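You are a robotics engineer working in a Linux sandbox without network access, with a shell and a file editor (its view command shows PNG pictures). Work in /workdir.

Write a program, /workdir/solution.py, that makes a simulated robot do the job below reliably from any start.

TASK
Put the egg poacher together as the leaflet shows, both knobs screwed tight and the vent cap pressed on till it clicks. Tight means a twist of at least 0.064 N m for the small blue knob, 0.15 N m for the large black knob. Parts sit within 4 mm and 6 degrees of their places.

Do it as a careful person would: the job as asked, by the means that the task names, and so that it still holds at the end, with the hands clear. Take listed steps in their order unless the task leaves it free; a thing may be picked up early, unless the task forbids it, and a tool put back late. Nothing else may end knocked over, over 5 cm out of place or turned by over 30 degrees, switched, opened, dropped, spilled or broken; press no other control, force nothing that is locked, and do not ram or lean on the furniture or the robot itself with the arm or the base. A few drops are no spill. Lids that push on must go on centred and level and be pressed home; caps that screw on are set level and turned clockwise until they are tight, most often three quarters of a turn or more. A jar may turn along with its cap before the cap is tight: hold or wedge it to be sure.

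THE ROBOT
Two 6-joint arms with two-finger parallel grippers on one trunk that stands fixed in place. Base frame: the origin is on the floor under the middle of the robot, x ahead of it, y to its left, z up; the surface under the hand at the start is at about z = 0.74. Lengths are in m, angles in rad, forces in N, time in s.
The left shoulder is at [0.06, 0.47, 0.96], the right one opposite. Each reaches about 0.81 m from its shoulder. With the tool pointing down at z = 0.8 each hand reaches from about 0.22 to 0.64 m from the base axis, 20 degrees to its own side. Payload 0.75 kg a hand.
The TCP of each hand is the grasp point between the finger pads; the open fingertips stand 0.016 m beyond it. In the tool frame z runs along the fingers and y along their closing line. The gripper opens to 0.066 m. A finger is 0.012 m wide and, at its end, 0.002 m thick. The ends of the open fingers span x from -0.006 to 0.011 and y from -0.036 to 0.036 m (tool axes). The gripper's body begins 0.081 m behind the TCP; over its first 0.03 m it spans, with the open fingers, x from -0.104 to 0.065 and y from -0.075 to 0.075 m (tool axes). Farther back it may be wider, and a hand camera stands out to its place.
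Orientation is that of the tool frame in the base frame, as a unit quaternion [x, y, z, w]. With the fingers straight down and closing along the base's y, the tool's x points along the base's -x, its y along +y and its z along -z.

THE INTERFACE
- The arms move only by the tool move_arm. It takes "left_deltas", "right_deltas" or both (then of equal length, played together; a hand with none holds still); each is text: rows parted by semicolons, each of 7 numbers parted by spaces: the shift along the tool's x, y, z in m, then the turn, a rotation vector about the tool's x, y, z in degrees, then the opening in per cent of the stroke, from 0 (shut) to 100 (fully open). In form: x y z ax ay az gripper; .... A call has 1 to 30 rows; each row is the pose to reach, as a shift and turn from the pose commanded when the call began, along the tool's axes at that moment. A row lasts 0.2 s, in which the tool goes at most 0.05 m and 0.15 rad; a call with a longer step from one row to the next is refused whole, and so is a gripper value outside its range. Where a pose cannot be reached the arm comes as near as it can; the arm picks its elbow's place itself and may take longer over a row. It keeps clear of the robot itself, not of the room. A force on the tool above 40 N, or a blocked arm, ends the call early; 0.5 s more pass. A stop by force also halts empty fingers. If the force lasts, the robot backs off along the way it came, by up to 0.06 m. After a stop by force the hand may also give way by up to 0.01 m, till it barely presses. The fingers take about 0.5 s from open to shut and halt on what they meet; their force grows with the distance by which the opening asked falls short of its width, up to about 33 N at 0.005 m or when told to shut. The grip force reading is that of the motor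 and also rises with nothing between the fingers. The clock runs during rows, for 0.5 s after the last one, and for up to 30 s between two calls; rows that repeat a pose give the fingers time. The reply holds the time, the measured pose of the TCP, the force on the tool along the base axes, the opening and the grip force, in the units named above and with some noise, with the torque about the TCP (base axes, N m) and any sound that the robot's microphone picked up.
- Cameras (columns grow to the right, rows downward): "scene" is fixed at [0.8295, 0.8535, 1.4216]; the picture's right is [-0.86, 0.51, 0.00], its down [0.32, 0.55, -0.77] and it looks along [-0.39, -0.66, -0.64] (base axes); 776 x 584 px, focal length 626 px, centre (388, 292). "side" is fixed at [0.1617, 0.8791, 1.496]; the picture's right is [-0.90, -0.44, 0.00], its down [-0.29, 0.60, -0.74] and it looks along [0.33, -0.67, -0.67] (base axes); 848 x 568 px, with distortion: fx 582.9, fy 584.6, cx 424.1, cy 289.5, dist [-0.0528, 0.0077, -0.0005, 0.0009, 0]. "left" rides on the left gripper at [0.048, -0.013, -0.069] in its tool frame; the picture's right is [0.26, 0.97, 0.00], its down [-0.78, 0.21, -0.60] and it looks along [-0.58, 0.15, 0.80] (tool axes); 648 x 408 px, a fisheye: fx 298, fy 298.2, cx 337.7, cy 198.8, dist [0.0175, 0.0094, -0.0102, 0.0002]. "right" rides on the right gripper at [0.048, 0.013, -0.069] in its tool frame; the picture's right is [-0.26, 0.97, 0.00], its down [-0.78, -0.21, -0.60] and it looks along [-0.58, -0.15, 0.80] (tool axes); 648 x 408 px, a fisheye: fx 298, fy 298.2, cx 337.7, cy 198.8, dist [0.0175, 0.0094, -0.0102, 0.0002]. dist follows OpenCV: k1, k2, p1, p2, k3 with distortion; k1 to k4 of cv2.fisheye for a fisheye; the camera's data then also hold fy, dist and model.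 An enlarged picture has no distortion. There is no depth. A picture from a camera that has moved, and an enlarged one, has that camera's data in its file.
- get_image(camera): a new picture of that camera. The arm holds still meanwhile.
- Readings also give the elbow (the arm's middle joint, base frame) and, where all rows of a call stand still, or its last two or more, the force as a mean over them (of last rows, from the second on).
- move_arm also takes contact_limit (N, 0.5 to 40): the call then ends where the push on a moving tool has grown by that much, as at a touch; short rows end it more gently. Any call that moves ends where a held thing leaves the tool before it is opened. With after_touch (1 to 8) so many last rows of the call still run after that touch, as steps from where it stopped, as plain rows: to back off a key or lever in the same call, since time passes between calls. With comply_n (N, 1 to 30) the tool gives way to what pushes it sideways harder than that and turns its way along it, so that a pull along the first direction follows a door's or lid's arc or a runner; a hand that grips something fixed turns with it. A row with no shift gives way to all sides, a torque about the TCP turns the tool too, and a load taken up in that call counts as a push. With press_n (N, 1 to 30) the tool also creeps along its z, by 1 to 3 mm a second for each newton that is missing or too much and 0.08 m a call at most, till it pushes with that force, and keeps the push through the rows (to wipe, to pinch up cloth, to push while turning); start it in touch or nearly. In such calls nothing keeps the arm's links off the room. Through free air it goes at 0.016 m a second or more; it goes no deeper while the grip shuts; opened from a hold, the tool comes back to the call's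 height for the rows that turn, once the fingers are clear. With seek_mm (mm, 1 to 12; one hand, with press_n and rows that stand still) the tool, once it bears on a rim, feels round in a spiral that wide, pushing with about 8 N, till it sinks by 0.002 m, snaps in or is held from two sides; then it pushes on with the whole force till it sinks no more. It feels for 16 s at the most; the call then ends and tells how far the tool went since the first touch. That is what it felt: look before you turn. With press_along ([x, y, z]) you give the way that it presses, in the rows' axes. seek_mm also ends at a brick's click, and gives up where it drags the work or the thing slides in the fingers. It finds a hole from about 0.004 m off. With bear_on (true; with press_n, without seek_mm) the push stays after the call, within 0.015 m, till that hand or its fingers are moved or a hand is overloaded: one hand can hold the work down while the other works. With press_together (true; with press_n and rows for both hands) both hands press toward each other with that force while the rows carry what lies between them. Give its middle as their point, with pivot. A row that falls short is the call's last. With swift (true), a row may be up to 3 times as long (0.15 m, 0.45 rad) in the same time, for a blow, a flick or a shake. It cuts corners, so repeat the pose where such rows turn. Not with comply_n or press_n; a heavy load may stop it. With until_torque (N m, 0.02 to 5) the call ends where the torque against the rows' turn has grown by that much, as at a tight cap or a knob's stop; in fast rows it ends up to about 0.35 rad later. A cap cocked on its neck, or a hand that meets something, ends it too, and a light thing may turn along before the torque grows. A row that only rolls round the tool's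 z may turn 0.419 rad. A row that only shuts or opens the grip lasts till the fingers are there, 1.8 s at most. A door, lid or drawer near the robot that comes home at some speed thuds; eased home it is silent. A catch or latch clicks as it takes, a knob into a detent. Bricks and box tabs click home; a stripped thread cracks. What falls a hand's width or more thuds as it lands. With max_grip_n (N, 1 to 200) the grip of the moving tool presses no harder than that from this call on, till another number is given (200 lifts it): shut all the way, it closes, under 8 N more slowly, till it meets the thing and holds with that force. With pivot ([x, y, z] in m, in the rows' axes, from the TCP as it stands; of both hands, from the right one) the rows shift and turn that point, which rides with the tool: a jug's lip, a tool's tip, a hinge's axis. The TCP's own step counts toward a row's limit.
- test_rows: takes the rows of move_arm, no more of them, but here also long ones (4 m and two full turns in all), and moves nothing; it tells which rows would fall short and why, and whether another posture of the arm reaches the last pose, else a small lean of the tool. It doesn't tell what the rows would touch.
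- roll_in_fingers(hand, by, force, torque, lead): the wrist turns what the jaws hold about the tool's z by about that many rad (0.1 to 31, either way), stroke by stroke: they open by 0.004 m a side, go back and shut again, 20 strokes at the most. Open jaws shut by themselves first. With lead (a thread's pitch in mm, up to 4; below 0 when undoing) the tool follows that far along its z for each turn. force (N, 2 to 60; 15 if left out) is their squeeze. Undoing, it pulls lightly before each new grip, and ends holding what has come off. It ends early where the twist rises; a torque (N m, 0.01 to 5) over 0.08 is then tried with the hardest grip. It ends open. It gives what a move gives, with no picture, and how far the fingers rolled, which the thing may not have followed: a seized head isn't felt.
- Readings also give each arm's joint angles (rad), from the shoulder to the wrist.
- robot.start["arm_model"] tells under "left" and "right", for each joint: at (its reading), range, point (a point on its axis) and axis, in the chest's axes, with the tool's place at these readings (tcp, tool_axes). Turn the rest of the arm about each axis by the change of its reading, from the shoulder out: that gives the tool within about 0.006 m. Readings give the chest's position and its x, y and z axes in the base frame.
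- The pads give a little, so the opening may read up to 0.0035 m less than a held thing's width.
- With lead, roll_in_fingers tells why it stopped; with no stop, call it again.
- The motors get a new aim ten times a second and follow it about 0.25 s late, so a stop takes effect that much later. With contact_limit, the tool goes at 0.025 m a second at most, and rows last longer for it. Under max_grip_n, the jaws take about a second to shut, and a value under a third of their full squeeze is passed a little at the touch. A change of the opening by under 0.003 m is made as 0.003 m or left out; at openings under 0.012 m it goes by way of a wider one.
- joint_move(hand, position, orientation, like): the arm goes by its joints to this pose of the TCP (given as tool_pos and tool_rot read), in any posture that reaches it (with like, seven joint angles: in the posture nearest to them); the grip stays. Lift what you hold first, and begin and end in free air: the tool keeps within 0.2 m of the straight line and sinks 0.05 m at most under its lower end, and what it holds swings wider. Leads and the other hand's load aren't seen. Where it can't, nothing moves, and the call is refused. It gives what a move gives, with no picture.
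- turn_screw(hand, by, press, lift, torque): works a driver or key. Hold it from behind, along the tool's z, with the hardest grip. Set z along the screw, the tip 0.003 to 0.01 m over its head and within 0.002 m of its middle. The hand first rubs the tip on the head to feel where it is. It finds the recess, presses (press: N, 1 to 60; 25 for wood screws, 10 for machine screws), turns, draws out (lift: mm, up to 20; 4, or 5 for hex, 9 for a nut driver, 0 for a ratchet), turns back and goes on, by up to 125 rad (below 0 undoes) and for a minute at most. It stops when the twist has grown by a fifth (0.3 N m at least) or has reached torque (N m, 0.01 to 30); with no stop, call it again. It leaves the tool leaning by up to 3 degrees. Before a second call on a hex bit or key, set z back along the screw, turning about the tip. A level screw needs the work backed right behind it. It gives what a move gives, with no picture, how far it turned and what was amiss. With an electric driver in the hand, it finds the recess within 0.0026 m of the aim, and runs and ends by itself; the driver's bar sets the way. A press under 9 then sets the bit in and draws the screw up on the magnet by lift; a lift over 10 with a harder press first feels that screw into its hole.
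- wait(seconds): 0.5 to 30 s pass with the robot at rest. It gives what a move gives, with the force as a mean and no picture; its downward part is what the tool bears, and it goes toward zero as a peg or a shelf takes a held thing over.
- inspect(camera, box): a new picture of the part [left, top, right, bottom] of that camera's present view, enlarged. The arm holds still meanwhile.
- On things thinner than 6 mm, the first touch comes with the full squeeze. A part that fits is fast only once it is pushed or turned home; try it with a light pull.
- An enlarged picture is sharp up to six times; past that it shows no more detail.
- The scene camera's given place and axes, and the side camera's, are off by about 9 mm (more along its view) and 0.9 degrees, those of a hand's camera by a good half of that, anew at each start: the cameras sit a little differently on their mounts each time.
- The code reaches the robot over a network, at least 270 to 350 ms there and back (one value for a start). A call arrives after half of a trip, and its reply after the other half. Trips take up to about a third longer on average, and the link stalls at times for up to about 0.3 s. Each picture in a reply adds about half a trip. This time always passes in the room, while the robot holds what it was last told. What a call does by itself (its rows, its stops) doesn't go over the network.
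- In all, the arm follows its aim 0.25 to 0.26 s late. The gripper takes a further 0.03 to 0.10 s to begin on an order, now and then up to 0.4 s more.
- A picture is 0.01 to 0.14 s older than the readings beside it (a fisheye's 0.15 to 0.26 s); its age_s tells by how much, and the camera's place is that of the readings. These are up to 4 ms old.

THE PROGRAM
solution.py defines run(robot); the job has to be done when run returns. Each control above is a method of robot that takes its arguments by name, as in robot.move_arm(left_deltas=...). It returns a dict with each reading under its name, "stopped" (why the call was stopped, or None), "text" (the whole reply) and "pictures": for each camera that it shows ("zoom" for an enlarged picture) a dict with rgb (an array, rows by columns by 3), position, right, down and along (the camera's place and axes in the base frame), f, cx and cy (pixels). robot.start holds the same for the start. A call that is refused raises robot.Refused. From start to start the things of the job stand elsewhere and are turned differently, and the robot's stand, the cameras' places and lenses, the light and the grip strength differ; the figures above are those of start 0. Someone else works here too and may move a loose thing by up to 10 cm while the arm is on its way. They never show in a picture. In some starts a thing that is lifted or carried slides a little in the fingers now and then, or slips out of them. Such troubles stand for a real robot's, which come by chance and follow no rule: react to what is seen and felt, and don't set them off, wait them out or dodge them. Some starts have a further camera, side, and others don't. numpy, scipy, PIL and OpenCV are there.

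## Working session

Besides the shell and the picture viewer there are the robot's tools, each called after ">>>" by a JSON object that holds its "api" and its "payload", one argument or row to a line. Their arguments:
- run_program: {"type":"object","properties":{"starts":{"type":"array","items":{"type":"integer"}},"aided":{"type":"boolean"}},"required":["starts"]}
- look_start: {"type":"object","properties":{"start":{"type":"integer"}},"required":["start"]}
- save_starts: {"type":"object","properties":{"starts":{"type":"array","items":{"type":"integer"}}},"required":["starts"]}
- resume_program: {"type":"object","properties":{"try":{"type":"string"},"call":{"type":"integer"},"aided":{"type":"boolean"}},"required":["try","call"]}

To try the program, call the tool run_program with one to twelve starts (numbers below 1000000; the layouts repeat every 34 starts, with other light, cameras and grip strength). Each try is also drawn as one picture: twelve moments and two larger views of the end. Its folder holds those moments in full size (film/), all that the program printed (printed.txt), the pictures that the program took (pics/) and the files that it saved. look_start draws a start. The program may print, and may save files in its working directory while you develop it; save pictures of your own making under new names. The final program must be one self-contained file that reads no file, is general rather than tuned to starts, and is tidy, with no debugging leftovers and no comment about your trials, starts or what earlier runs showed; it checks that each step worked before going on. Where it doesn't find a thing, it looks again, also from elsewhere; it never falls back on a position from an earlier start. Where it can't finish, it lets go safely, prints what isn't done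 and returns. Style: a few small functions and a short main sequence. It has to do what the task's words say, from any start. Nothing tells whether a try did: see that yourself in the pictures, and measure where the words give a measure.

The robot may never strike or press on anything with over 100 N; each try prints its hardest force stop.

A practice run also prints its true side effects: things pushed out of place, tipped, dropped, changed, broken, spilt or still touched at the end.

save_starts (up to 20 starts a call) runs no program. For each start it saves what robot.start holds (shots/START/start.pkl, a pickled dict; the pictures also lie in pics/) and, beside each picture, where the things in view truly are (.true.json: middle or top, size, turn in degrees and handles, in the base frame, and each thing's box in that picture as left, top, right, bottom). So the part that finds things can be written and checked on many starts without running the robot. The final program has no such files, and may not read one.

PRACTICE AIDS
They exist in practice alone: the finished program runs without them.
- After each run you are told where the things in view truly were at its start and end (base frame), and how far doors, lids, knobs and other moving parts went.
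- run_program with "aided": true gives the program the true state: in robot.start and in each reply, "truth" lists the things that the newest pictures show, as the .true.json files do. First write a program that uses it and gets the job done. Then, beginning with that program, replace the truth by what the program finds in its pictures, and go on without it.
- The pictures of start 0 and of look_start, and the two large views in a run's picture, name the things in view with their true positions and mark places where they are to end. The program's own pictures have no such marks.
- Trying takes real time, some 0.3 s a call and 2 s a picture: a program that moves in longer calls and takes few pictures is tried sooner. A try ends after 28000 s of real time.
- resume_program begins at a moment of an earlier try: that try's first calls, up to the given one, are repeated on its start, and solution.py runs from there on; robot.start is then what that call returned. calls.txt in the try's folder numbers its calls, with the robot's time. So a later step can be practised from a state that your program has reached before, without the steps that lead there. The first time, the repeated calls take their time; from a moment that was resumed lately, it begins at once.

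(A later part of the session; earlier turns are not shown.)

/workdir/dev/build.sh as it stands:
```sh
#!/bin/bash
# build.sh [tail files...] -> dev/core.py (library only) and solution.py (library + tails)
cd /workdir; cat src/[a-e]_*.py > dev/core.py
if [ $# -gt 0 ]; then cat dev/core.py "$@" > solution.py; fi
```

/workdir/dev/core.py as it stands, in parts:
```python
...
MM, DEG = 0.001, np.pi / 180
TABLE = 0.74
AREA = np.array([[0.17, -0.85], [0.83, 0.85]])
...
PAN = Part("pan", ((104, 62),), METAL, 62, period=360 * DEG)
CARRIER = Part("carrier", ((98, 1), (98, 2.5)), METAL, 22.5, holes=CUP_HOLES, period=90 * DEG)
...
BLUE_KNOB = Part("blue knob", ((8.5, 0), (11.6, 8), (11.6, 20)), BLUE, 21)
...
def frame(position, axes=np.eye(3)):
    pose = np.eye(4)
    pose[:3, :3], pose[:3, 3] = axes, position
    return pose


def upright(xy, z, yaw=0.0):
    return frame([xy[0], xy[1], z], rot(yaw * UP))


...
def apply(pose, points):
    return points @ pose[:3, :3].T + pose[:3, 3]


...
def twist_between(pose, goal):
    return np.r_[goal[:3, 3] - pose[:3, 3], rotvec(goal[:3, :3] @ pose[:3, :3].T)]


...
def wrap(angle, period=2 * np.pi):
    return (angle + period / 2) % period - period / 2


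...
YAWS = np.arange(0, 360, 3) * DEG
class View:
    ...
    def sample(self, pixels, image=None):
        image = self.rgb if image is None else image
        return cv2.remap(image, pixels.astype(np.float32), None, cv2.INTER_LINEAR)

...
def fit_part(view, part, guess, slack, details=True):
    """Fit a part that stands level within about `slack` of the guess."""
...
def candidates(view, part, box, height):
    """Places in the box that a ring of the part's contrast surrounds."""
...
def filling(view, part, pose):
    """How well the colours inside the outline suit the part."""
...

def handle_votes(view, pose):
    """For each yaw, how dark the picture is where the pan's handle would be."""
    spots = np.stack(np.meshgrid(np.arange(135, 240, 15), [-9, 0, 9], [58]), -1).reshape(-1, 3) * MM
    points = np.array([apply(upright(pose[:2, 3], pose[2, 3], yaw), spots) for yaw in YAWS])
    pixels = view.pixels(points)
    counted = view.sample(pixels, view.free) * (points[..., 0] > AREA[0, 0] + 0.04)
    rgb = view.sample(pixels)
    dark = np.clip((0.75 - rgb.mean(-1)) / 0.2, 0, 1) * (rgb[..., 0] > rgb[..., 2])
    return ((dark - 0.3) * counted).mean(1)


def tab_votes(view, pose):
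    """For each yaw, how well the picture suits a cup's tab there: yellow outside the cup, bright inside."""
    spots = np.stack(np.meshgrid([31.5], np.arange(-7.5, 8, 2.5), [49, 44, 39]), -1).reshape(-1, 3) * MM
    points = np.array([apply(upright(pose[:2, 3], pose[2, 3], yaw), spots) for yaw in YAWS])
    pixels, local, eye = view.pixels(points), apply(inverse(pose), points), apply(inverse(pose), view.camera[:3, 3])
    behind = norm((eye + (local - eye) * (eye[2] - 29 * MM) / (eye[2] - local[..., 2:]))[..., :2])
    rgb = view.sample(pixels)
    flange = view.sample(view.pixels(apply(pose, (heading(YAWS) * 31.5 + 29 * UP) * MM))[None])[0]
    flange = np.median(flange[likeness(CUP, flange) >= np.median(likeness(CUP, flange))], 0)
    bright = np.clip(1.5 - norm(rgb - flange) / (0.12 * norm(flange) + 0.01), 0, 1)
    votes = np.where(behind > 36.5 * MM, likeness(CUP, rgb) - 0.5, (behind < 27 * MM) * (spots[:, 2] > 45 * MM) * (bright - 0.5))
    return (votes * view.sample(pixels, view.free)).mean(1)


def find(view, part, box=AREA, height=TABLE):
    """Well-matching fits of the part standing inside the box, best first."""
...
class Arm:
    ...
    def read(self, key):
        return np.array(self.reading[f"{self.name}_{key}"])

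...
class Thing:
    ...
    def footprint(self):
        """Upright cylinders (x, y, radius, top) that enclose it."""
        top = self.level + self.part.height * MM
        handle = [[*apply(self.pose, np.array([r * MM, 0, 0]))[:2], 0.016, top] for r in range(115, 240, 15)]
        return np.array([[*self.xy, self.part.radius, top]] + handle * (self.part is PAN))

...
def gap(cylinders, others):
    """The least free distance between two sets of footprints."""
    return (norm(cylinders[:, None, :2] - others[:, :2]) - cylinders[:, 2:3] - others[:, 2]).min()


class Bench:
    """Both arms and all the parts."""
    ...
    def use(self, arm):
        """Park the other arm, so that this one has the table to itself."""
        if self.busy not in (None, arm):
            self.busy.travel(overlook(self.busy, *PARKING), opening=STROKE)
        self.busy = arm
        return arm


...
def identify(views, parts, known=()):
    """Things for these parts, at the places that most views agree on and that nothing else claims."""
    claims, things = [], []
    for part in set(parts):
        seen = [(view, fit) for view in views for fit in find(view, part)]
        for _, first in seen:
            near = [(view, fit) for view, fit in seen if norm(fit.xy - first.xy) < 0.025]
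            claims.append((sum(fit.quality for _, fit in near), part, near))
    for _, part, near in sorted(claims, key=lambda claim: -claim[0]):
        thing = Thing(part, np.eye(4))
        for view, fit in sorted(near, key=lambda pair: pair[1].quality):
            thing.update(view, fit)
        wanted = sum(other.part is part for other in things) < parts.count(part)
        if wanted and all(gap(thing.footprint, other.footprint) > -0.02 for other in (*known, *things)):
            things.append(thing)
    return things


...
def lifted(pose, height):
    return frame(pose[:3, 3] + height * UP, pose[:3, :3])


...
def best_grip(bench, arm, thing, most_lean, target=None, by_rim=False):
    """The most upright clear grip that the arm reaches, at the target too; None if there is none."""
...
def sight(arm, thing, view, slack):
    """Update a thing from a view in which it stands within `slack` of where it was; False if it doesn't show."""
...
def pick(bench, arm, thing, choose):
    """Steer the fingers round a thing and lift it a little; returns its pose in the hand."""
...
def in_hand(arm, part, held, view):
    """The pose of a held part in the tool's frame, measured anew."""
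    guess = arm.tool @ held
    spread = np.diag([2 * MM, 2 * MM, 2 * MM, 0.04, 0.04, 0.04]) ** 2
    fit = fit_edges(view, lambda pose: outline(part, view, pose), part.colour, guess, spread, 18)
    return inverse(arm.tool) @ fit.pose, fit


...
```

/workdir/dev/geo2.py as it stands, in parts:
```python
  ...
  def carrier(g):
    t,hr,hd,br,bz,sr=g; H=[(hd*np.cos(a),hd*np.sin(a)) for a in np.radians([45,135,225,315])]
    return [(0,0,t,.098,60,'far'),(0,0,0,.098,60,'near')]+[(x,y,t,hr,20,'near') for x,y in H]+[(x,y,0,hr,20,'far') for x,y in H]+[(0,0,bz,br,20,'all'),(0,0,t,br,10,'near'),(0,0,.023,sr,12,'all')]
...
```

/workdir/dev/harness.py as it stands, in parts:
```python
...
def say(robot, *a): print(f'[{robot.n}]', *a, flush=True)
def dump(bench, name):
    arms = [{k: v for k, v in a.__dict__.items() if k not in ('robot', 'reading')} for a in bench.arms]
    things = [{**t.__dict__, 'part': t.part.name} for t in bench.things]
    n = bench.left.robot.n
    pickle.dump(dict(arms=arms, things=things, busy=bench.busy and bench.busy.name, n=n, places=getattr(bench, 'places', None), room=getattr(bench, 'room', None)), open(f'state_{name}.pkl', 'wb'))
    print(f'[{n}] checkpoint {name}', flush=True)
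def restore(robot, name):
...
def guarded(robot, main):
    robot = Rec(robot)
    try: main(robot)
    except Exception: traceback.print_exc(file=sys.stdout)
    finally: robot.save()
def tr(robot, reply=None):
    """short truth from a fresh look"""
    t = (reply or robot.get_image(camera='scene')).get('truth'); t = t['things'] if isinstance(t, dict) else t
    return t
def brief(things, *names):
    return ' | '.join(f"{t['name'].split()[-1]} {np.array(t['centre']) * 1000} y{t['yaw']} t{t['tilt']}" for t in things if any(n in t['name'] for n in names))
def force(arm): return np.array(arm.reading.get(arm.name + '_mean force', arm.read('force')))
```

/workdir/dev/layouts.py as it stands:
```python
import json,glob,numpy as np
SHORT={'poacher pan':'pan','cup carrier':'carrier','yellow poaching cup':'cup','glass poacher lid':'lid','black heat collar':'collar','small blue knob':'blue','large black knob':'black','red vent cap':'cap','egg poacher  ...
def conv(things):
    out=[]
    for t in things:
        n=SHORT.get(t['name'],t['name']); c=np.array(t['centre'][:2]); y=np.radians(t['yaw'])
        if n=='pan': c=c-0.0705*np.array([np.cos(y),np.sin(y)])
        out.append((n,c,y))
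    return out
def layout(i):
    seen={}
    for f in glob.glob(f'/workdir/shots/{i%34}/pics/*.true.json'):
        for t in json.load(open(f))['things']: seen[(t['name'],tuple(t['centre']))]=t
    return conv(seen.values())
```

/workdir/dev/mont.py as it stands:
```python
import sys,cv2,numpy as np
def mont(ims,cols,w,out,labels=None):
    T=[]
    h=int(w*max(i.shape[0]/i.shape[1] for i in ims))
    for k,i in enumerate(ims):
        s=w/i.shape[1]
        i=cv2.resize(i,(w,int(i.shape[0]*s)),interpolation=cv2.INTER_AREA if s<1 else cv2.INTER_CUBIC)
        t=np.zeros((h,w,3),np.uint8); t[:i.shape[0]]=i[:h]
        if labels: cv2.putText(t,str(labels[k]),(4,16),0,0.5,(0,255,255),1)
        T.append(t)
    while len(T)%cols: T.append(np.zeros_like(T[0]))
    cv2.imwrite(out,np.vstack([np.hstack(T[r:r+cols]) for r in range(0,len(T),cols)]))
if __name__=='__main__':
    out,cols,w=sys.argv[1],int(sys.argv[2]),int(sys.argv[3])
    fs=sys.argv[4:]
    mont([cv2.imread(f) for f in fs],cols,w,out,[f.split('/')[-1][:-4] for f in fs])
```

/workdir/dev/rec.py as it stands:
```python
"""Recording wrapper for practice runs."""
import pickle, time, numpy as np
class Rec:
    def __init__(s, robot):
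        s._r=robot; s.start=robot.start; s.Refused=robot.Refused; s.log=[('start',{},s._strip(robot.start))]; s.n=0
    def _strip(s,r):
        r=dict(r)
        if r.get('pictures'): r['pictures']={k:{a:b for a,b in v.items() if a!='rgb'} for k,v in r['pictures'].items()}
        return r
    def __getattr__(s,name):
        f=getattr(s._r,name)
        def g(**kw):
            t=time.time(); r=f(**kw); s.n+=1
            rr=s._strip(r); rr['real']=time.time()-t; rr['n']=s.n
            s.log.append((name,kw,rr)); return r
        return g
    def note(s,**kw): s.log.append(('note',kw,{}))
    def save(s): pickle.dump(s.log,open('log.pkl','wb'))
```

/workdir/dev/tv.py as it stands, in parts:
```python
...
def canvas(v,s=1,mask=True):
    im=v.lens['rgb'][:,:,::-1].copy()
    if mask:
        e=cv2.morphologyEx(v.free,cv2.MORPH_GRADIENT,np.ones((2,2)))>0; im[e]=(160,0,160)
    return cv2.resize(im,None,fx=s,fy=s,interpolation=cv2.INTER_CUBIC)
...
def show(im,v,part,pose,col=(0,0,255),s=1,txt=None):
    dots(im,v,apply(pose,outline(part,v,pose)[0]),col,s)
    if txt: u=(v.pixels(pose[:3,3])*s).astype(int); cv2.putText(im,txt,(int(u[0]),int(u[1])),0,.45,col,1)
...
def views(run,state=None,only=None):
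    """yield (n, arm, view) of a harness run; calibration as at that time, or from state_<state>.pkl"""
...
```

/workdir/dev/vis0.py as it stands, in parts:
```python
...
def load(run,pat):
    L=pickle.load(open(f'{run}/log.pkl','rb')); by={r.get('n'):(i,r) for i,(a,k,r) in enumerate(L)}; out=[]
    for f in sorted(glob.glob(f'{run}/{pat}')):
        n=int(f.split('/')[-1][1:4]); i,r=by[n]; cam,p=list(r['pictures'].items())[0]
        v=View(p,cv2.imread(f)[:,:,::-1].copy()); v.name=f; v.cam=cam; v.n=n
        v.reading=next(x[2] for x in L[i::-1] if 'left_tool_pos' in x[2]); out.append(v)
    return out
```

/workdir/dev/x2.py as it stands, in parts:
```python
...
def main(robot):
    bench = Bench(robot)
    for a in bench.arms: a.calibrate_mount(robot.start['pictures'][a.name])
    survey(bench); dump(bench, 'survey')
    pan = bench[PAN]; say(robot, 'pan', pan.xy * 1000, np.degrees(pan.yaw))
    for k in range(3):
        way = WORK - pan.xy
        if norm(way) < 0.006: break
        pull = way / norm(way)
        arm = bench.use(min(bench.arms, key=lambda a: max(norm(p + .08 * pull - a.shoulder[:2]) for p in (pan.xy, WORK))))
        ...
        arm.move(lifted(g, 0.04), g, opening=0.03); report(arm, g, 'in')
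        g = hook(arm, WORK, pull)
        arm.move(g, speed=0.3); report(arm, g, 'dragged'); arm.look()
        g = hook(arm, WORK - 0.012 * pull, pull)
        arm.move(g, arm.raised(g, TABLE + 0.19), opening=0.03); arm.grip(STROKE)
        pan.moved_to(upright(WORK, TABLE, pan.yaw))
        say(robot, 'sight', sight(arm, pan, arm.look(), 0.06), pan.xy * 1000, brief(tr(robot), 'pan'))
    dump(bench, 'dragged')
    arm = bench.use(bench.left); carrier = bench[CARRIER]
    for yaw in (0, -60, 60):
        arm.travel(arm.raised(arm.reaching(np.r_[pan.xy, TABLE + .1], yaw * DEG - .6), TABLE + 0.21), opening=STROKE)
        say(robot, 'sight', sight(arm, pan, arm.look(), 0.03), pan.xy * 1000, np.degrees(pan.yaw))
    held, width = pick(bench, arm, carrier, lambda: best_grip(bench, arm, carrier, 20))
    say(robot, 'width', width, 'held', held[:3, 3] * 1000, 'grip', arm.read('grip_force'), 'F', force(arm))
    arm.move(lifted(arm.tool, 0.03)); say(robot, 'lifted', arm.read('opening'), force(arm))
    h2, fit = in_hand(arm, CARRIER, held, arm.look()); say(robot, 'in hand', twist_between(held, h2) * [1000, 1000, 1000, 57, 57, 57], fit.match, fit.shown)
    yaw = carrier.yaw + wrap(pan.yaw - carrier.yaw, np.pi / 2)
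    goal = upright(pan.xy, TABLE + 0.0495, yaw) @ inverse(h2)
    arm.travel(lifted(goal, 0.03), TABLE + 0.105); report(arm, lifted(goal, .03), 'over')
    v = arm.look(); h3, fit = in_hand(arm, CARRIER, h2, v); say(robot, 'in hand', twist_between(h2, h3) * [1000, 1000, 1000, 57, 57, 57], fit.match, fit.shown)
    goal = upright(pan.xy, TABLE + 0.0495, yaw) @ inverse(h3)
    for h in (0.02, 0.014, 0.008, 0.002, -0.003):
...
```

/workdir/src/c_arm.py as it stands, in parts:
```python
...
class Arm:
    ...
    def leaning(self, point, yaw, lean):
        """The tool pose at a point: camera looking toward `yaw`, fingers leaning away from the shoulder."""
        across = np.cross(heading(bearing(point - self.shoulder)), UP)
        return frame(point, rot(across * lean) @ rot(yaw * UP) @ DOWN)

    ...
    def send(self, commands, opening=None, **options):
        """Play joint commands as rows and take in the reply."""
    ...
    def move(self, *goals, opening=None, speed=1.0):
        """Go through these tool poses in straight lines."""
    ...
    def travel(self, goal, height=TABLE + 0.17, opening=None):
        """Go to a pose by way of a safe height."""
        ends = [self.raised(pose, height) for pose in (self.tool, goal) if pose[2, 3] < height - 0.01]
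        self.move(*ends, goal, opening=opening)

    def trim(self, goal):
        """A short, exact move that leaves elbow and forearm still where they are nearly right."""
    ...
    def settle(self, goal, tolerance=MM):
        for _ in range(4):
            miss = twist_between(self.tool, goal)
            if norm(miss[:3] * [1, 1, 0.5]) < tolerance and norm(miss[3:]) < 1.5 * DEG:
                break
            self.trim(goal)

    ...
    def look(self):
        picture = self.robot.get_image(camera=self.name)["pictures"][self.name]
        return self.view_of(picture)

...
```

>>> {"api": "run_program", "payload": {
  "starts": [0,10],
  "aided": true
}}

```text
start 0: the program ran to its end; ended at 102 s after 56 calls; force stops 0; side effects: none; picture: runs/010_start0/film.png
truly, at the start (base frame, m): poacher pan middle [0.562, -0.054, 0.771], turned -44.0 degrees; cup carrier middle [0.522, 0.284, 0.751], turned -72.0 degrees; yellow poaching cup middle [0.301, 0.448, 0.764], turned -86.0 degrees; yellow poaching cup middle [0.438, 0.561, 0.764], turned -35.0 degrees; yellow poaching cup middle [0.598, 0.499, 0.764], turned 111.0 degrees; yellow poaching cup middle [0.662, 0.208, 0.764], turned 161.0 degrees; glass poacher lid middle [0.524, -0.227, 0.771], turned -130.0 degrees; black heat collar middle [0.298, -0.385, 0.744], turned -69.0 degrees; small blue knob middle [0.301, 0.312, 0.75], turned -117.0 degrees; large black knob middle [0.569, -0.46, 0.754], turned -161.0 degrees; red vent cap middle [0.736, -0.286, 0.748], turned 10.0 degrees
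truly, at the end (base frame, m): poacher pan middle [0.37, -0.002, 0.771], turned -40.0 degrees; cup carrier middle [0.522, 0.284, 0.751], turned -72.0 degrees; yellow poaching cup middle [0.301, 0.448, 0.764], turned -86.0 degrees; yellow poaching cup middle [0.438, 0.561, 0.764], turned -35.0 degrees; yellow poaching cup middle [0.598, 0.499, 0.764], turned 111.0 degrees; yellow poaching cup middle [0.662, 0.208, 0.764], turned 161.0 degrees; glass poacher lid middle [0.524, -0.227, 0.771], turned -130.0 degrees; black heat collar middle [0.298, -0.385, 0.744], turned -69.0 degrees; small blue knob middle [0.301, 0.312, 0.75], turned -117.0 degrees; large black knob middle [0.569, -0.46, 0.754], turned -161.0 degrees; red vent cap middle [0.736, -0.286, 0.748], turned 10.0 degrees
[29] checkpoint survey
[29] pan [516.3  -1.2] -50.99999999999999
[32] left sight True [516.1  -1.2]
[33] in miss mm [-2.6  4.3 -1.5] deg [ 0.2 -0.2  0.3] F [-1.1 -1.6  2.4]
[34] dragged miss mm [ -1.8 -11.2   1.5] deg [ 0.4  0.9 -0.4] F [ 6.  -8.1 -3. ]
[39] sight True [320.3  50.9] pan [369.   2. 771.] y-40.0 t0
[42] right sight True [317.2  45.1]
[43] in miss mm [-3.  -1.6 -2.4] deg [-0.5  0.2  0. ] F [1.9 2.7 2.4]
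[44] dragged miss mm [ 3.  -2.2  5.6] deg [ 0.1 -0.1 -0.1] F [ 7.  12.9 -3.3]
[49] sight True [317.6  40.2] pan [370.  -2. 771.] y-40.0 t0
[49] checkpoint dragged
[52] sight True [321.2  46.1] -41.99999999999999
[54] sight True [320.8  46.6] -41.99999999999999
[56] sight True [320.7  46.3] -41.99999999999999
Traceback (most recent call last):
  File "solution.py", line 956, in guarded
    try: main(robot)
         ~~~~^^^^^^^
  File "solution.py", line 995, in main
    held, width = pick(bench, arm, carrier, lambda: best_grip(bench, arm, carrier, 20))
                  ~~~~^^^^^^^^^^^^^^^^^^^^^^^^^^^^^^^^^^^^^^^^^^^^^^^^^^^^^^^^^^^^^^^^^
  File "solution.py", line 885, in pick
    arm.travel(arm.raised(thing.pose @ choose(), TABLE + (0.17 if part in LARGE else 0.13)), opening=STROKE)
                                       ~~~~~~^^
  File "solution.py", line 995, in <lambda>
    held, width = pick(bench, arm, carrier, lambda: best_grip(bench, arm, carrier, 20))
                                                    ~~~~~~~~~^^^^^^^^^^^^^^^^^^^^^^^^^
  File "solution.py", line 844, in best_grip
    for grip in grips(thing.part, lean, by_rim) + grips(thing.part, -lean, by_rim) * (0 < lean < 21 * DEG):
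                                                  ~~~~~~~~~~~~~~~~~~~~~~~~~~~~~~~~~^~~~~~~~~~~~~~~~~~~~~~~
TypeError: can't multiply sequence by non-int of type 'numpy.bool'

start 10: the program ran to its end; ended at 46 s after 29 calls; force stops 0; side effects: none; picture: runs/010_start10/film.png
truly, at the start (base frame, m): poacher pan middle [0.369, -0.007, 0.771], turned -99.0 degrees; cup carrier middle [0.515, 0.325, 0.751], turned -70.0 degrees; yellow poaching cup middle [0.322, 0.437, 0.764], turned 179.0 degrees; yellow poaching cup middle [0.31, 0.268, 0.764], turned -140.0 degrees; yellow poaching cup middle [0.514, 0.555, 0.764], turned 24.0 degrees; yellow poaching cup middle [0.563, -0.005, 0.764], turned -22.0 degrees; glass poacher lid middle [0.658, -0.251, 0.771], turned -23.0 degrees; black heat collar middle [0.365, -0.398, 0.744], turned 130.0 degrees; small blue knob middle [0.587, 0.115, 0.75], turned -36.0 degrees; large black knob middle [0.31, -0.248, 0.754], turned 67.0 degrees; red vent cap middle [0.493, -0.356, 0.748], turned -161.0 degrees; egg poacher leaflet middle [0.791, 0.289, 0.873], turned -86.0 degrees
truly, at the end (base frame, m): poacher pan middle [0.369, -0.007, 0.771], turned -99.0 degrees; cup carrier middle [0.515, 0.325, 0.751], turned -70.0 degrees; yellow poaching cup middle [0.322, 0.437, 0.764], turned 179.0 degrees; yellow poaching cup middle [0.31, 0.268, 0.764], turned -140.0 degrees; yellow poaching cup middle [0.514, 0.555, 0.764], turned 24.0 degrees; yellow poaching cup middle [0.563, -0.005, 0.764], turned -22.0 degrees; glass poacher lid middle [0.658, -0.251, 0.771], turned -23.0 degrees; black heat collar middle [0.365, -0.398, 0.744], turned 130.0 degrees; small blue knob middle [0.587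, 0.115, 0.75], turned -36.0 degrees; large black knob middle [0.31, -0.248, 0.754], turned 67.0 degrees; red vent cap middle [0.493, -0.356, 0.748], turned -161.0 degrees
[29] checkpoint survey
Traceback (most recent call last):
  File "solution.py", line 956, in guarded
    try: main(robot)
         ~~~~^^^^^^^
  File "solution.py", line 973, in main
    pan = bench[PAN]; say(robot, 'pan', pan.xy * 1000, np.degrees(pan.yaw))
          ~~~~~^^^^^
  File "solution.py", line 716, in __getitem__
    return next(thing for thing in self.things if thing.part is part)
StopIteration
```

```bash
cd /workdir; export OMP_NUM_THREADS=1; cat > /tmp/t10.py <<'E'
import sys; sys.path.insert(0,'/workdir/dev')
from tv import *
ims=[]
for n,a,v in views('runs/010_start10','survey'):
    im=canvas(v); F=[]
    for xy in candidates(v,PAN,AREA,TABLE):
        f=fit_part(v,PAN,upright(xy,TABLE),8*MM); 
        if f.match>.15: F.append('%s m%.2f s%.2f f%.2f'%(f.xy*1000,f.match,f.shown,filling(v,PAN,f.pose))); show(im,v,PAN,f.pose,txt='%.2f'%f.match)
    print(n,F); ims.append(im)
for a in pickle.load(open('runs/010_start10/state_survey.pkl','rb'))['arms']: print(np.degrees(a['error'][:6]),[s[3] for s in a['sightings']])
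print([(t['part'],t['pose'][:2,3]*1000) for t in pickle.load(open('runs/010_start10/state_survey.pkl','rb'))['things']])
mont(ims[:4]+ims[7:11]+[cv2.imread('runs/010_start0/i0035.png')],3,648,'/tmp/a.png')
E
python3 /tmp/t10.py
```

```text
2 []
4 ['[383.9  63.9] m0.95 s0.72 f0.97']
6 []
8 ['[ 650.4 -165. ] m0.17 s1.00 f0.32']
10 []
12 []
14 []
17 ['[385.2  64.7] m0.85 s0.24 f0.94']
19 ['[384.5  62.3] m0.95 s0.61 f0.92']
21 ['[384.5  61.8] m0.82 s0.38 f0.97']
23 ['[485.5 215.2] m0.19 s0.42 f0.94']
25 []
27 []
29 ['[ 568.6 -284.8] m0.16 s0.48 f0.39']
[ 0.3  0.4 -0.3 -1.4 -0.9  1.2] ['carrier 0', 'pan 0', 'carrier 0', 'carrier 0', 'carrier 0', 'lid 0', 'carrier 0', 'carrier 0', 'carrier 0']
[-0.1  0.2 -0.4  0.4 -1.5  2.8] ['lid 0', 'pan 0', 'lid 0', 'lid 0', 'carrier 0', 'lid 0', 'lid 0', 'lid 0']
[('carrier', array([518.5, 326.9])), ('cup', array([312.6, 269.2])), ('cup', array([324.8, 438.3])), ('cup', array([567.2,  -2.5])), ('cup', array([516.7, 556.2])), ('lid', array([ 663.1, -249.8])), ('collar', array([ 371.2, -400.2])), ('black knob', array([ 315.2, -246.2])), ('vent cap', array([ 501.2, -355.1])), ('blue knob', array([590.7, 116.8]))]
```

View /tmp/a.png

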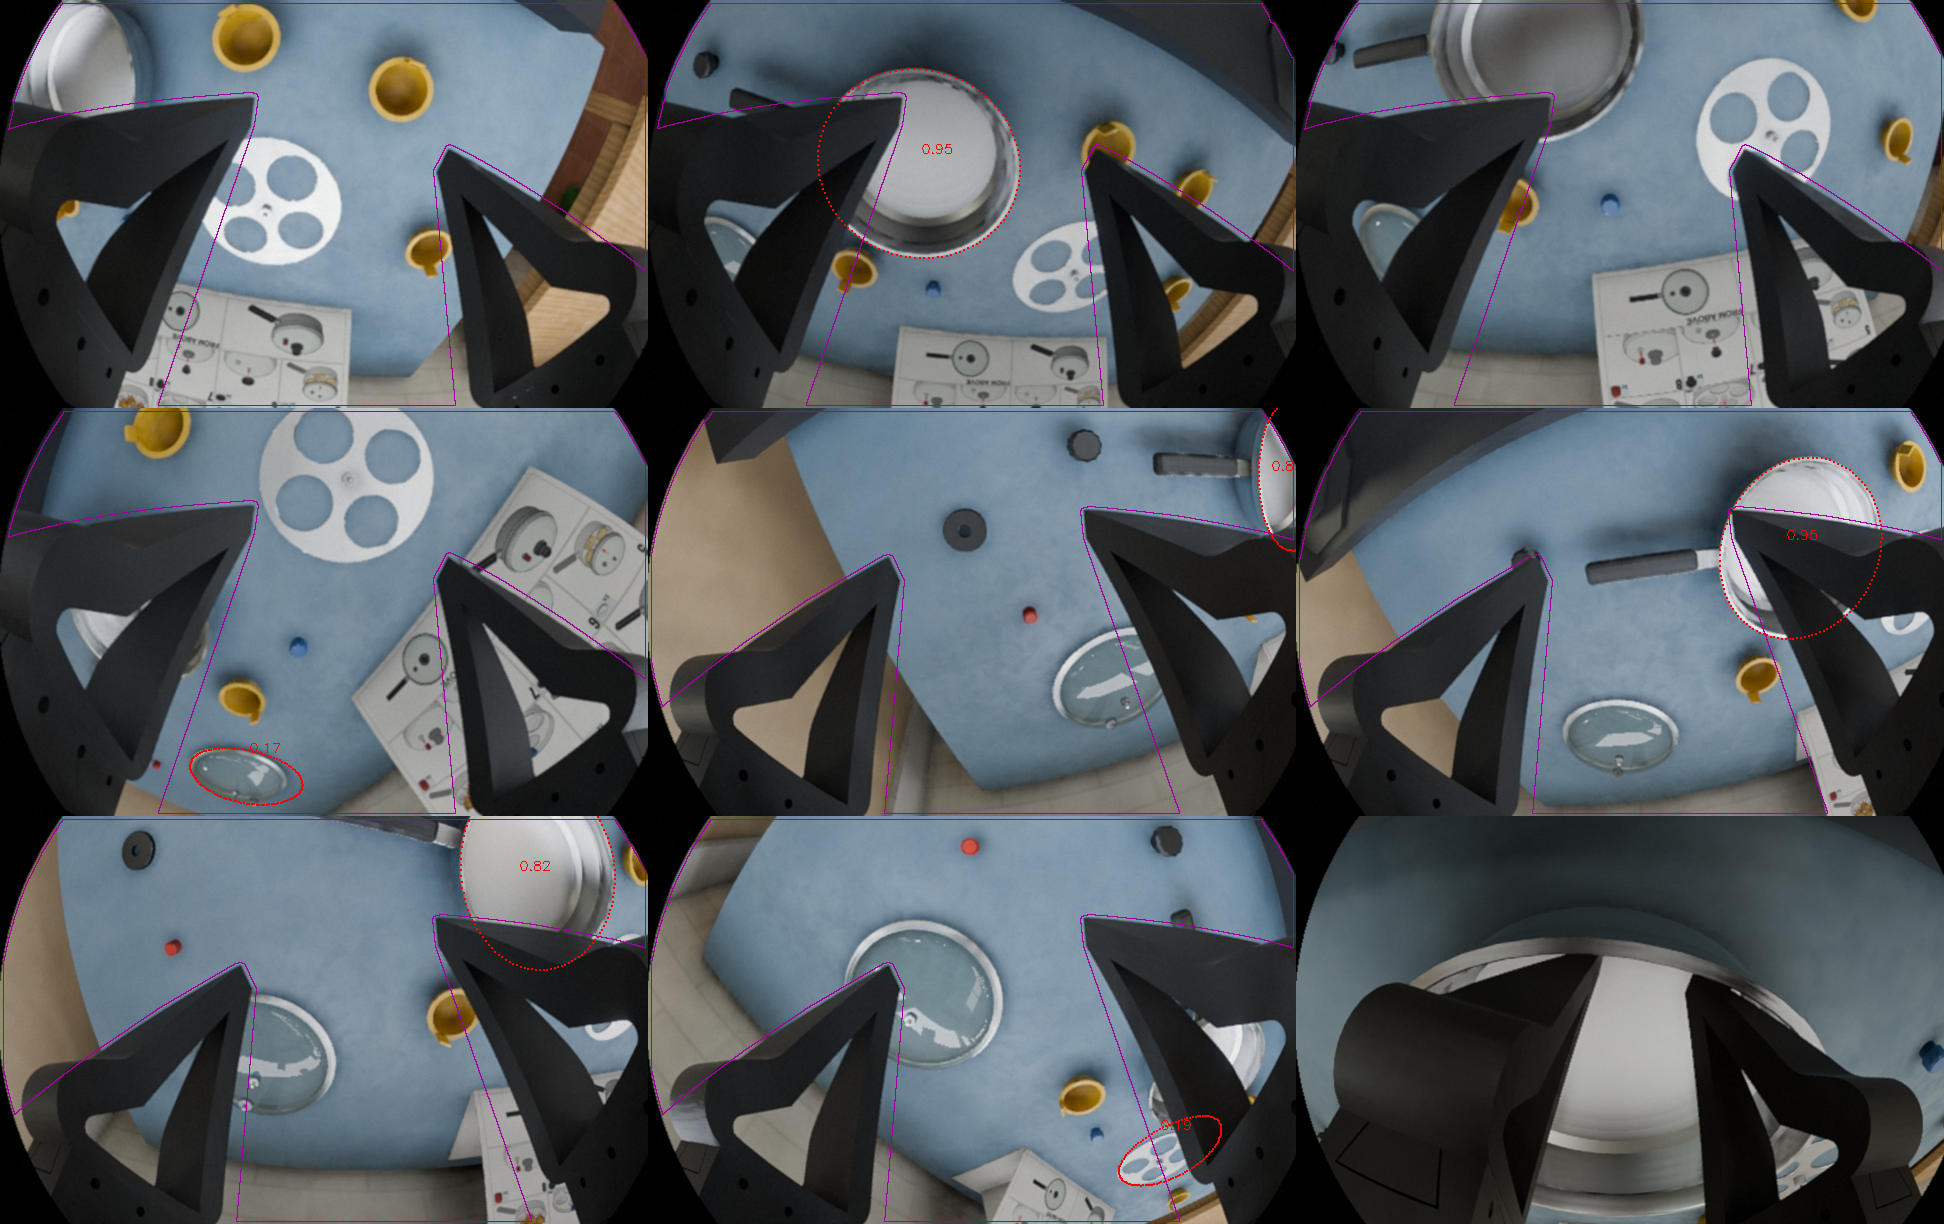

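```bash
cd /workdir; export OMP_NUM_THREADS=1; python3 - <<'E'
b=open('src/b_vision.py').read()
old=b[b.index('def handle_votes('):b.index('def tab_votes(')]
new='''def handle_votes(view, pose, height=50):
    """For each yaw, how much the picture shows a dark bar where the pan's handle would be."""
    spots = np.array([[x, y, height] for x in range(135, 240, 10) for y in (-22, -5, 5, 22)]) * MM
    pixels = view.pixels(np.array([apply(upright(pose[:2, 3], pose[2, 3], yaw), spots) for yaw in YAWS]))
    blue = view.sample(pixels)[..., 2].reshape(len(YAWS), -1, 4)
    free = view.sample(pixels, view.free).reshape(blue.shape).min(2)
    ridge = np.minimum(blue[..., 0] / (blue[..., 1] + 0.01), blue[..., 3] / (blue[..., 2] + 0.01))
    return (np.clip((ridge - 1.15) / 0.4, -0.2, 1) * free).mean(1)


'''
open('src/b_vision.py','w').write(b.replace(old,new))
d=open('src/d_bench.py').read()
d=d.replace("all(gap(thing.footprint, other.footprint) > -0.02","all(gap(thing.footprint[:1], other.footprint) > -0.02")
open('src/d_bench.py','w').write(d)
e=open('src/e_handling.py').read()
e=e.replace("* (0 < lean < 21 * DEG)","* int(0 < lean < 21 * DEG)")
open('src/e_handling.py','w').write(e)
x=open('dev/x2.py').read()
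x=x[:x.index("    bench = Bench(robot)")]+"    bench = restore(robot, 'dragged'); pan = bench[PAN]\n"+x[x.index("    arm = bench.use(bench.left); carrier"):]
open('dev/x3.py','w').write(x.replace('(0, -60, 60)','(0,)'))
E
bash dev/build.sh dev/harness.py dev/x3.py; cat > /tmp/t12.py <<'E'
import sys; sys.path.insert(0,'/workdir/dev')
from tv import *
import core
for run in [f'009_start{s}' for s in (0,1,3,10,17,21,33)]+['010_start10']:
    s=int(run.split('start')[1]); y=[x for x in layout(s) if x[0]=='pan'][0][2]; F=[(v,f) for n,a,v in views('runs/'+run,'survey') for f in find(v,PAN)[:1] if f.match>.5]; o=''
    for z in (40,46,52,58):
        sc=gaussian_filter1d(sum(handle_votes(v,f.pose,z) for v,f in F),1.5,mode='wrap'); k=sc.argmax(); o+=' z%d: %.0f %.2f/%.2f'%(z,np.degrees(wrap(YAWS[k]-y)),sc.max(),np.roll(sc,-k)[8:-8].max())
    print(run,o)
E
python3 /tmp/t12.py
```

```text
009_start0  z40: -1 1.07/-0.36 z46: -1 0.91/-0.36 z52: -4 0.68/-0.24 z58: -7 0.52/-0.30
009_start1  z40: -1 1.16/-0.34 z46: -4 0.95/-0.41 z52: -4 0.65/-0.36 z58: -7 0.42/-0.32
009_start3  z40: -2 0.78/0.29 z46: -2 0.53/0.17 z52: -5 0.27/0.04 z58: -5 0.17/0.04
009_start10  z40: 0 0.37/0.17 z46: -3 0.45/0.18 z52: -3 0.52/0.15 z58: -3 0.47/0.20
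009_start17  z40: 0 1.18/-0.29 z46: -3 0.99/-0.31 z52: -3 0.51/-0.32 z58: -6 0.25/-0.39
009_start21  z40: -1 0.39/-0.20 z46: -1 0.19/-0.20 z52: -1 0.05/-0.20 z58: -4 0.01/-0.20
009_start33  z40: -1 0.71/0.06 z46: -1 0.52/0.05 z52: -4 0.33/-0.07 z58: -4 0.31/-0.12
010_start10  z40: 0 0.08/0.05 z46: 0 0.08/0.07 z52: -3 0.15/0.03 z58: -3 0.18/0.06
```

>>> {"api": "resume_program", "payload": {
  "try": "runs/010_start0",
  "call": 49,
  "aided": true
}}

```text
start 0: the program ran to its end; ended at 129 s after 28 calls; force stops 0; side effects: none; picture: runs/011_start0/film.png
truly, at the start (base frame, m): poacher pan middle [0.562, -0.054, 0.771], turned -44.0 degrees; cup carrier middle [0.522, 0.284, 0.751], turned -72.0 degrees; yellow poaching cup middle [0.301, 0.448, 0.764], turned -86.0 degrees; yellow poaching cup middle [0.438, 0.561, 0.764], turned -35.0 degrees; yellow poaching cup middle [0.598, 0.499, 0.764], turned 111.0 degrees; yellow poaching cup middle [0.662, 0.208, 0.764], turned 161.0 degrees; glass poacher lid middle [0.524, -0.227, 0.771], turned -130.0 degrees; black heat collar middle [0.298, -0.385, 0.744], turned -69.0 degrees; small blue knob middle [0.301, 0.312, 0.75], turned -117.0 degrees; large black knob middle [0.569, -0.46, 0.754], turned -161.0 degrees; red vent cap middle [0.736, -0.286, 0.748], turned 10.0 degrees
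truly, at the end (base frame, m): poacher pan middle [0.371, -0.004, 0.771], turned -39.0 degrees; cup carrier middle [0.316, 0.039, 0.797], turned -41.0 degrees; yellow poaching cup middle [0.301, 0.448, 0.764], turned -86.0 degrees; yellow poaching cup middle [0.438, 0.561, 0.764], turned -35.0 degrees; yellow poaching cup middle [0.598, 0.499, 0.764], turned 111.0 degrees; yellow poaching cup middle [0.662, 0.208, 0.764], turned 161.0 degrees; glass poacher lid middle [0.524, -0.227, 0.771], turned -130.0 degrees; black heat collar middle [0.298, -0.385, 0.744], turned -69.0 degrees; small blue knob middle [0.301, 0.312, 0.75], turned -117.0 degrees; large black knob middle [0.569, -0.46, 0.754], turned -161.0 degrees; red vent cap middle [0.736, -0.286, 0.748], turned 10.0 degrees
restored /workdir/runs/010_start0/state_dragged.pkl 49
[53] sight True [320.7  46.3] -41.99999999999999
[62] width 0.0151 held [ 2.5 -0.2 20.2] grip 33.5 F [1.1 0.5 4.8]
[63] lifted 0.0151 [ 6.6 -2.6 -5.7]
[64] in hand [-0.2  0.4 -0.3  0.1  0.   0.1] 0.5563990351537783 0.44396551724137934
[65] over miss mm [ 0.8 -4.1 -2. ] deg [-0.5  0.3  0.3] F [-4.3  7.3 -0.5]
[66] in hand [ 0.2  0.2 -0.   0.1 -0.2  0.3] 0.5131176881637552 0.4525862068965517
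[67] h 0.02 miss mm [ -0.1   0.  -19.1] deg [-0.2  0.6 -0.3] F [-4.2  7.2 -0.5]
[68] h 0.014 miss mm [ -1.    1.7 -15. ] deg [-0.1  0.7 -0.1] F [-4.6  6.9  0.2]
[70] h 0.008 miss mm [ -0.5   1.1 -10.4] deg [-0.6  0.4  0. ] F [-4.9 10.   2.2]
[71] h 0.002 miss mm [-1.6  2.7 -3.9] deg [-0.1  0.7  0.3] F [ 1.2 -0.2 11.3]
[72] h -0.003 miss mm [-0.6  1.3  3.7] deg [-0.1  0.8 -0.2] F [ 2.5 -3.8  9.5]
[77] pan [371.  -4. 771.] y-39.0 t0 | carrier [316.  39. 797.] y-41.0 t0
[77] checkpoint carrier
```

```bash
cd /workdir; ls runs/011_start0 | tr '\n' ' '; head -5 runs/011_start0/calls.txt | cut -c1-200; tail -3 runs/011_start0/calls.txt | cut -c1-200; python3 dev/mont.py /tmp/a.png 3 648 runs/011_start0/i00{55,57,59,64,66,69,73,76}.png; ls runs/011_start0/film | tr '\n' ' '
```

```text
calls.txt film film.png i0053.png i0055.png i0057.png i0059.png i0064.png i0066.png i0069.png i0073.png i0076.png log.pkl pics printed.txt solution.py state_carrier.pkl 1 1.8 s move_arm
2 2.2 s get_image
3 4.8 s move_arm
4 5.2 s get_image
5 7.5 s move_arm
75 128.1 s move_arm
76 128.4 s get_image
77 128.9 s get_image
00_0s.png 01_10s.png 02_25s.png 03_36s.png 04_57s.png 05_70s.png 06_82s.png 07_89s.png 08_102s.png 09_115s.png 10_128s.png 11_129s.png 
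```

View /tmp/a.png

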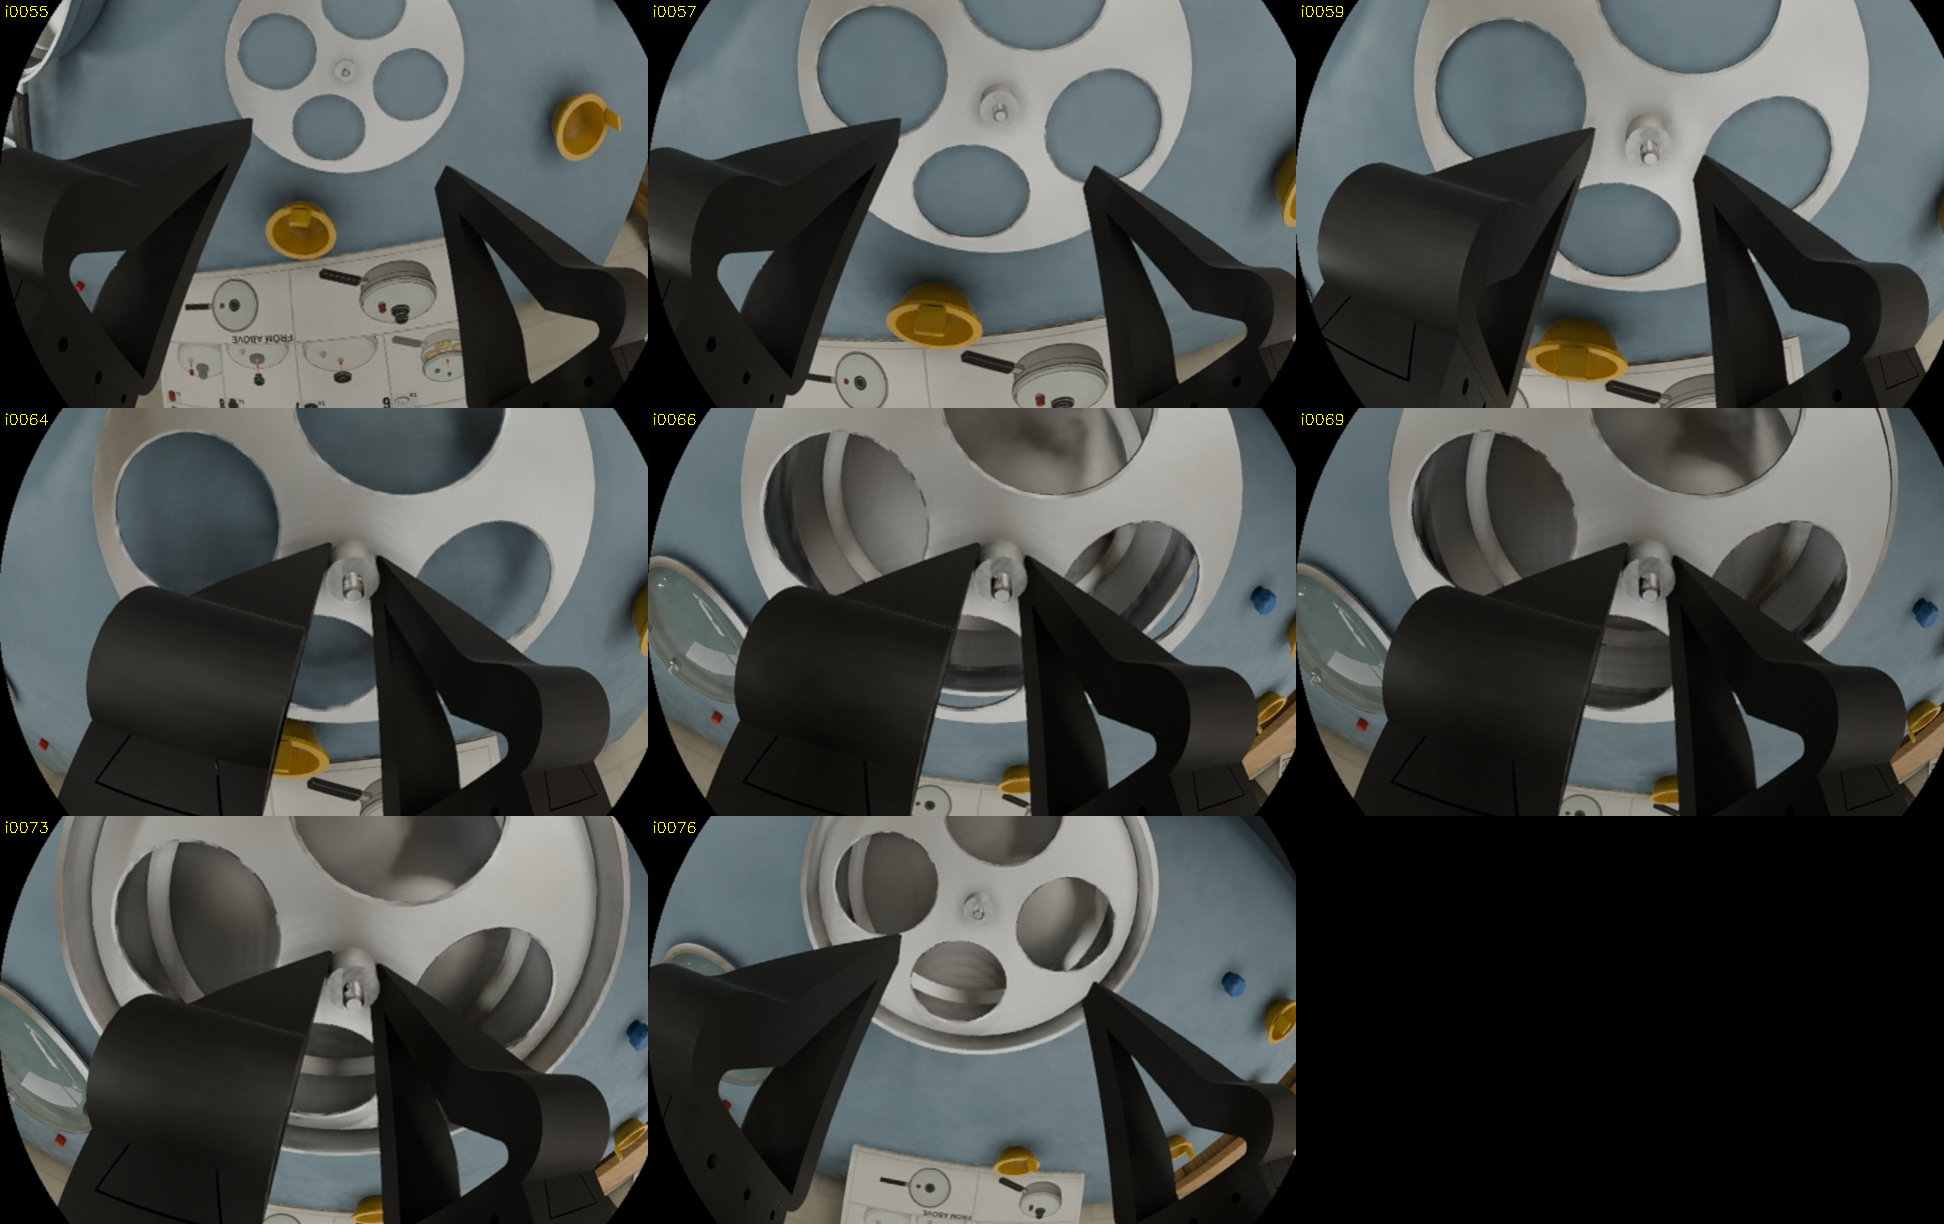

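```bash
cd /workdir; sed -i 's/def handle_votes(view, pose, height=50)/def handle_votes(view, pose)/; s/\[\[x, y, height\] for x in range(135/[[x, y, 40] for x in range(135/' src/b_vision.py; cat > dev/x4.py <<'E'
def report(arm, goal, tag):
    m = twist_between(arm.tool, goal); say(arm.robot, tag, 'miss', m[:3] * 1000, np.degrees(m[3:]), 'F', force(arm), 'T', arm.read('ft_torque') * 100)
def main(robot):
    bench = restore(robot, 'carrier'); carrier = bench[CARRIER]; carrier.level = TABLE + .046
    arm = bench.use(bench.left); knob = bench[BLUE_KNOB]
    say(robot, 'sight', sight(arm, carrier, arm.look(), 0.004), carrier.pose[:3, 3] * 1000)
    held, width = pick(bench, arm, knob, lambda: best_grip(bench, arm, knob, 0))
    say(robot, 'width', width, 'held', held[:3, 3] * 1000, 'grip', arm.read('grip_force'))
    arm.move(lifted(arm.tool, 0.03))
    h2, fit = in_hand(arm, BLUE_KNOB, held, arm.look()); say(robot, 'in hand', twist_between(held, h2) * [1000, 1000, 1000, 57, 57, 57], fit.match, fit.shown)
    held = frame([h2[0, 3], 0, held[2, 3]], held[:3, :3])
    def goal():
        g = arm.leaning(np.r_[carrier.xy, 0], -110 * DEG, 0); g = frame(0, g[:3, :3])
        return frame(np.r_[carrier.xy, carrier.level + .0145] - g[:3, :3] @ held[:3, 3], g[:3, :3])
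    arm.travel(lifted(goal(), 0.04), TABLE + 0.13)
    for h in (0.022, 0.014, 0.010):
        say(robot, 'sight', sight(arm, carrier, arm.look(), 0.003), carrier.pose[:3, 3] * 1000)
        arm.trim(lifted(goal(), h)); report(arm, goal(), f'h {h}')
    arm.settle(lifted(goal(), .010), 0.0006); report(arm, goal(), 'settled')
    say(robot, 'sight', sight(arm, carrier, arm.look(), 0.003), carrier.pose[:3, 3] * 1000)
    say(robot, brief(tr(robot), 'carrier', 'blue'))
    knob.held = None
    pickle.dump((held, goal()), open('held.pkl', 'wb')); dump(bench, 'blue_over')
    for h in (0.007, 0.004, 0.001, -0.002):
        arm.trim(lifted(goal(), h)); report(arm, goal(), f'h {h}')
    arm.look(); say(robot, brief(tr(robot), 'carrier', 'blue'))
    for k in range(8):
        c = arm.command.copy(); arm.send([c + np.eye(6)[5] * s * 30 * DEG * arm.axes[5] @ arm.rest[:3, 2] if False else c + np.eye(6)[5] * s * 30 * DEG * np.sign(arm.axes[5] @ arm.rest[:3, 2]) for s in (.25, .5, .75, 1)])
        report(arm, goal(), f'turn {k} {arm.reading["stopped"]}')
    print(arm.reading['text'][:900])
    arm.look(); say(robot, brief(tr(robot), 'carrier', 'blue'))
    dump(bench, 'blue_turned')
def run(robot): guarded(robot, main)
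E
bash dev/build.sh dev/harness.py dev/x4.py
```

```text
(no output)
```

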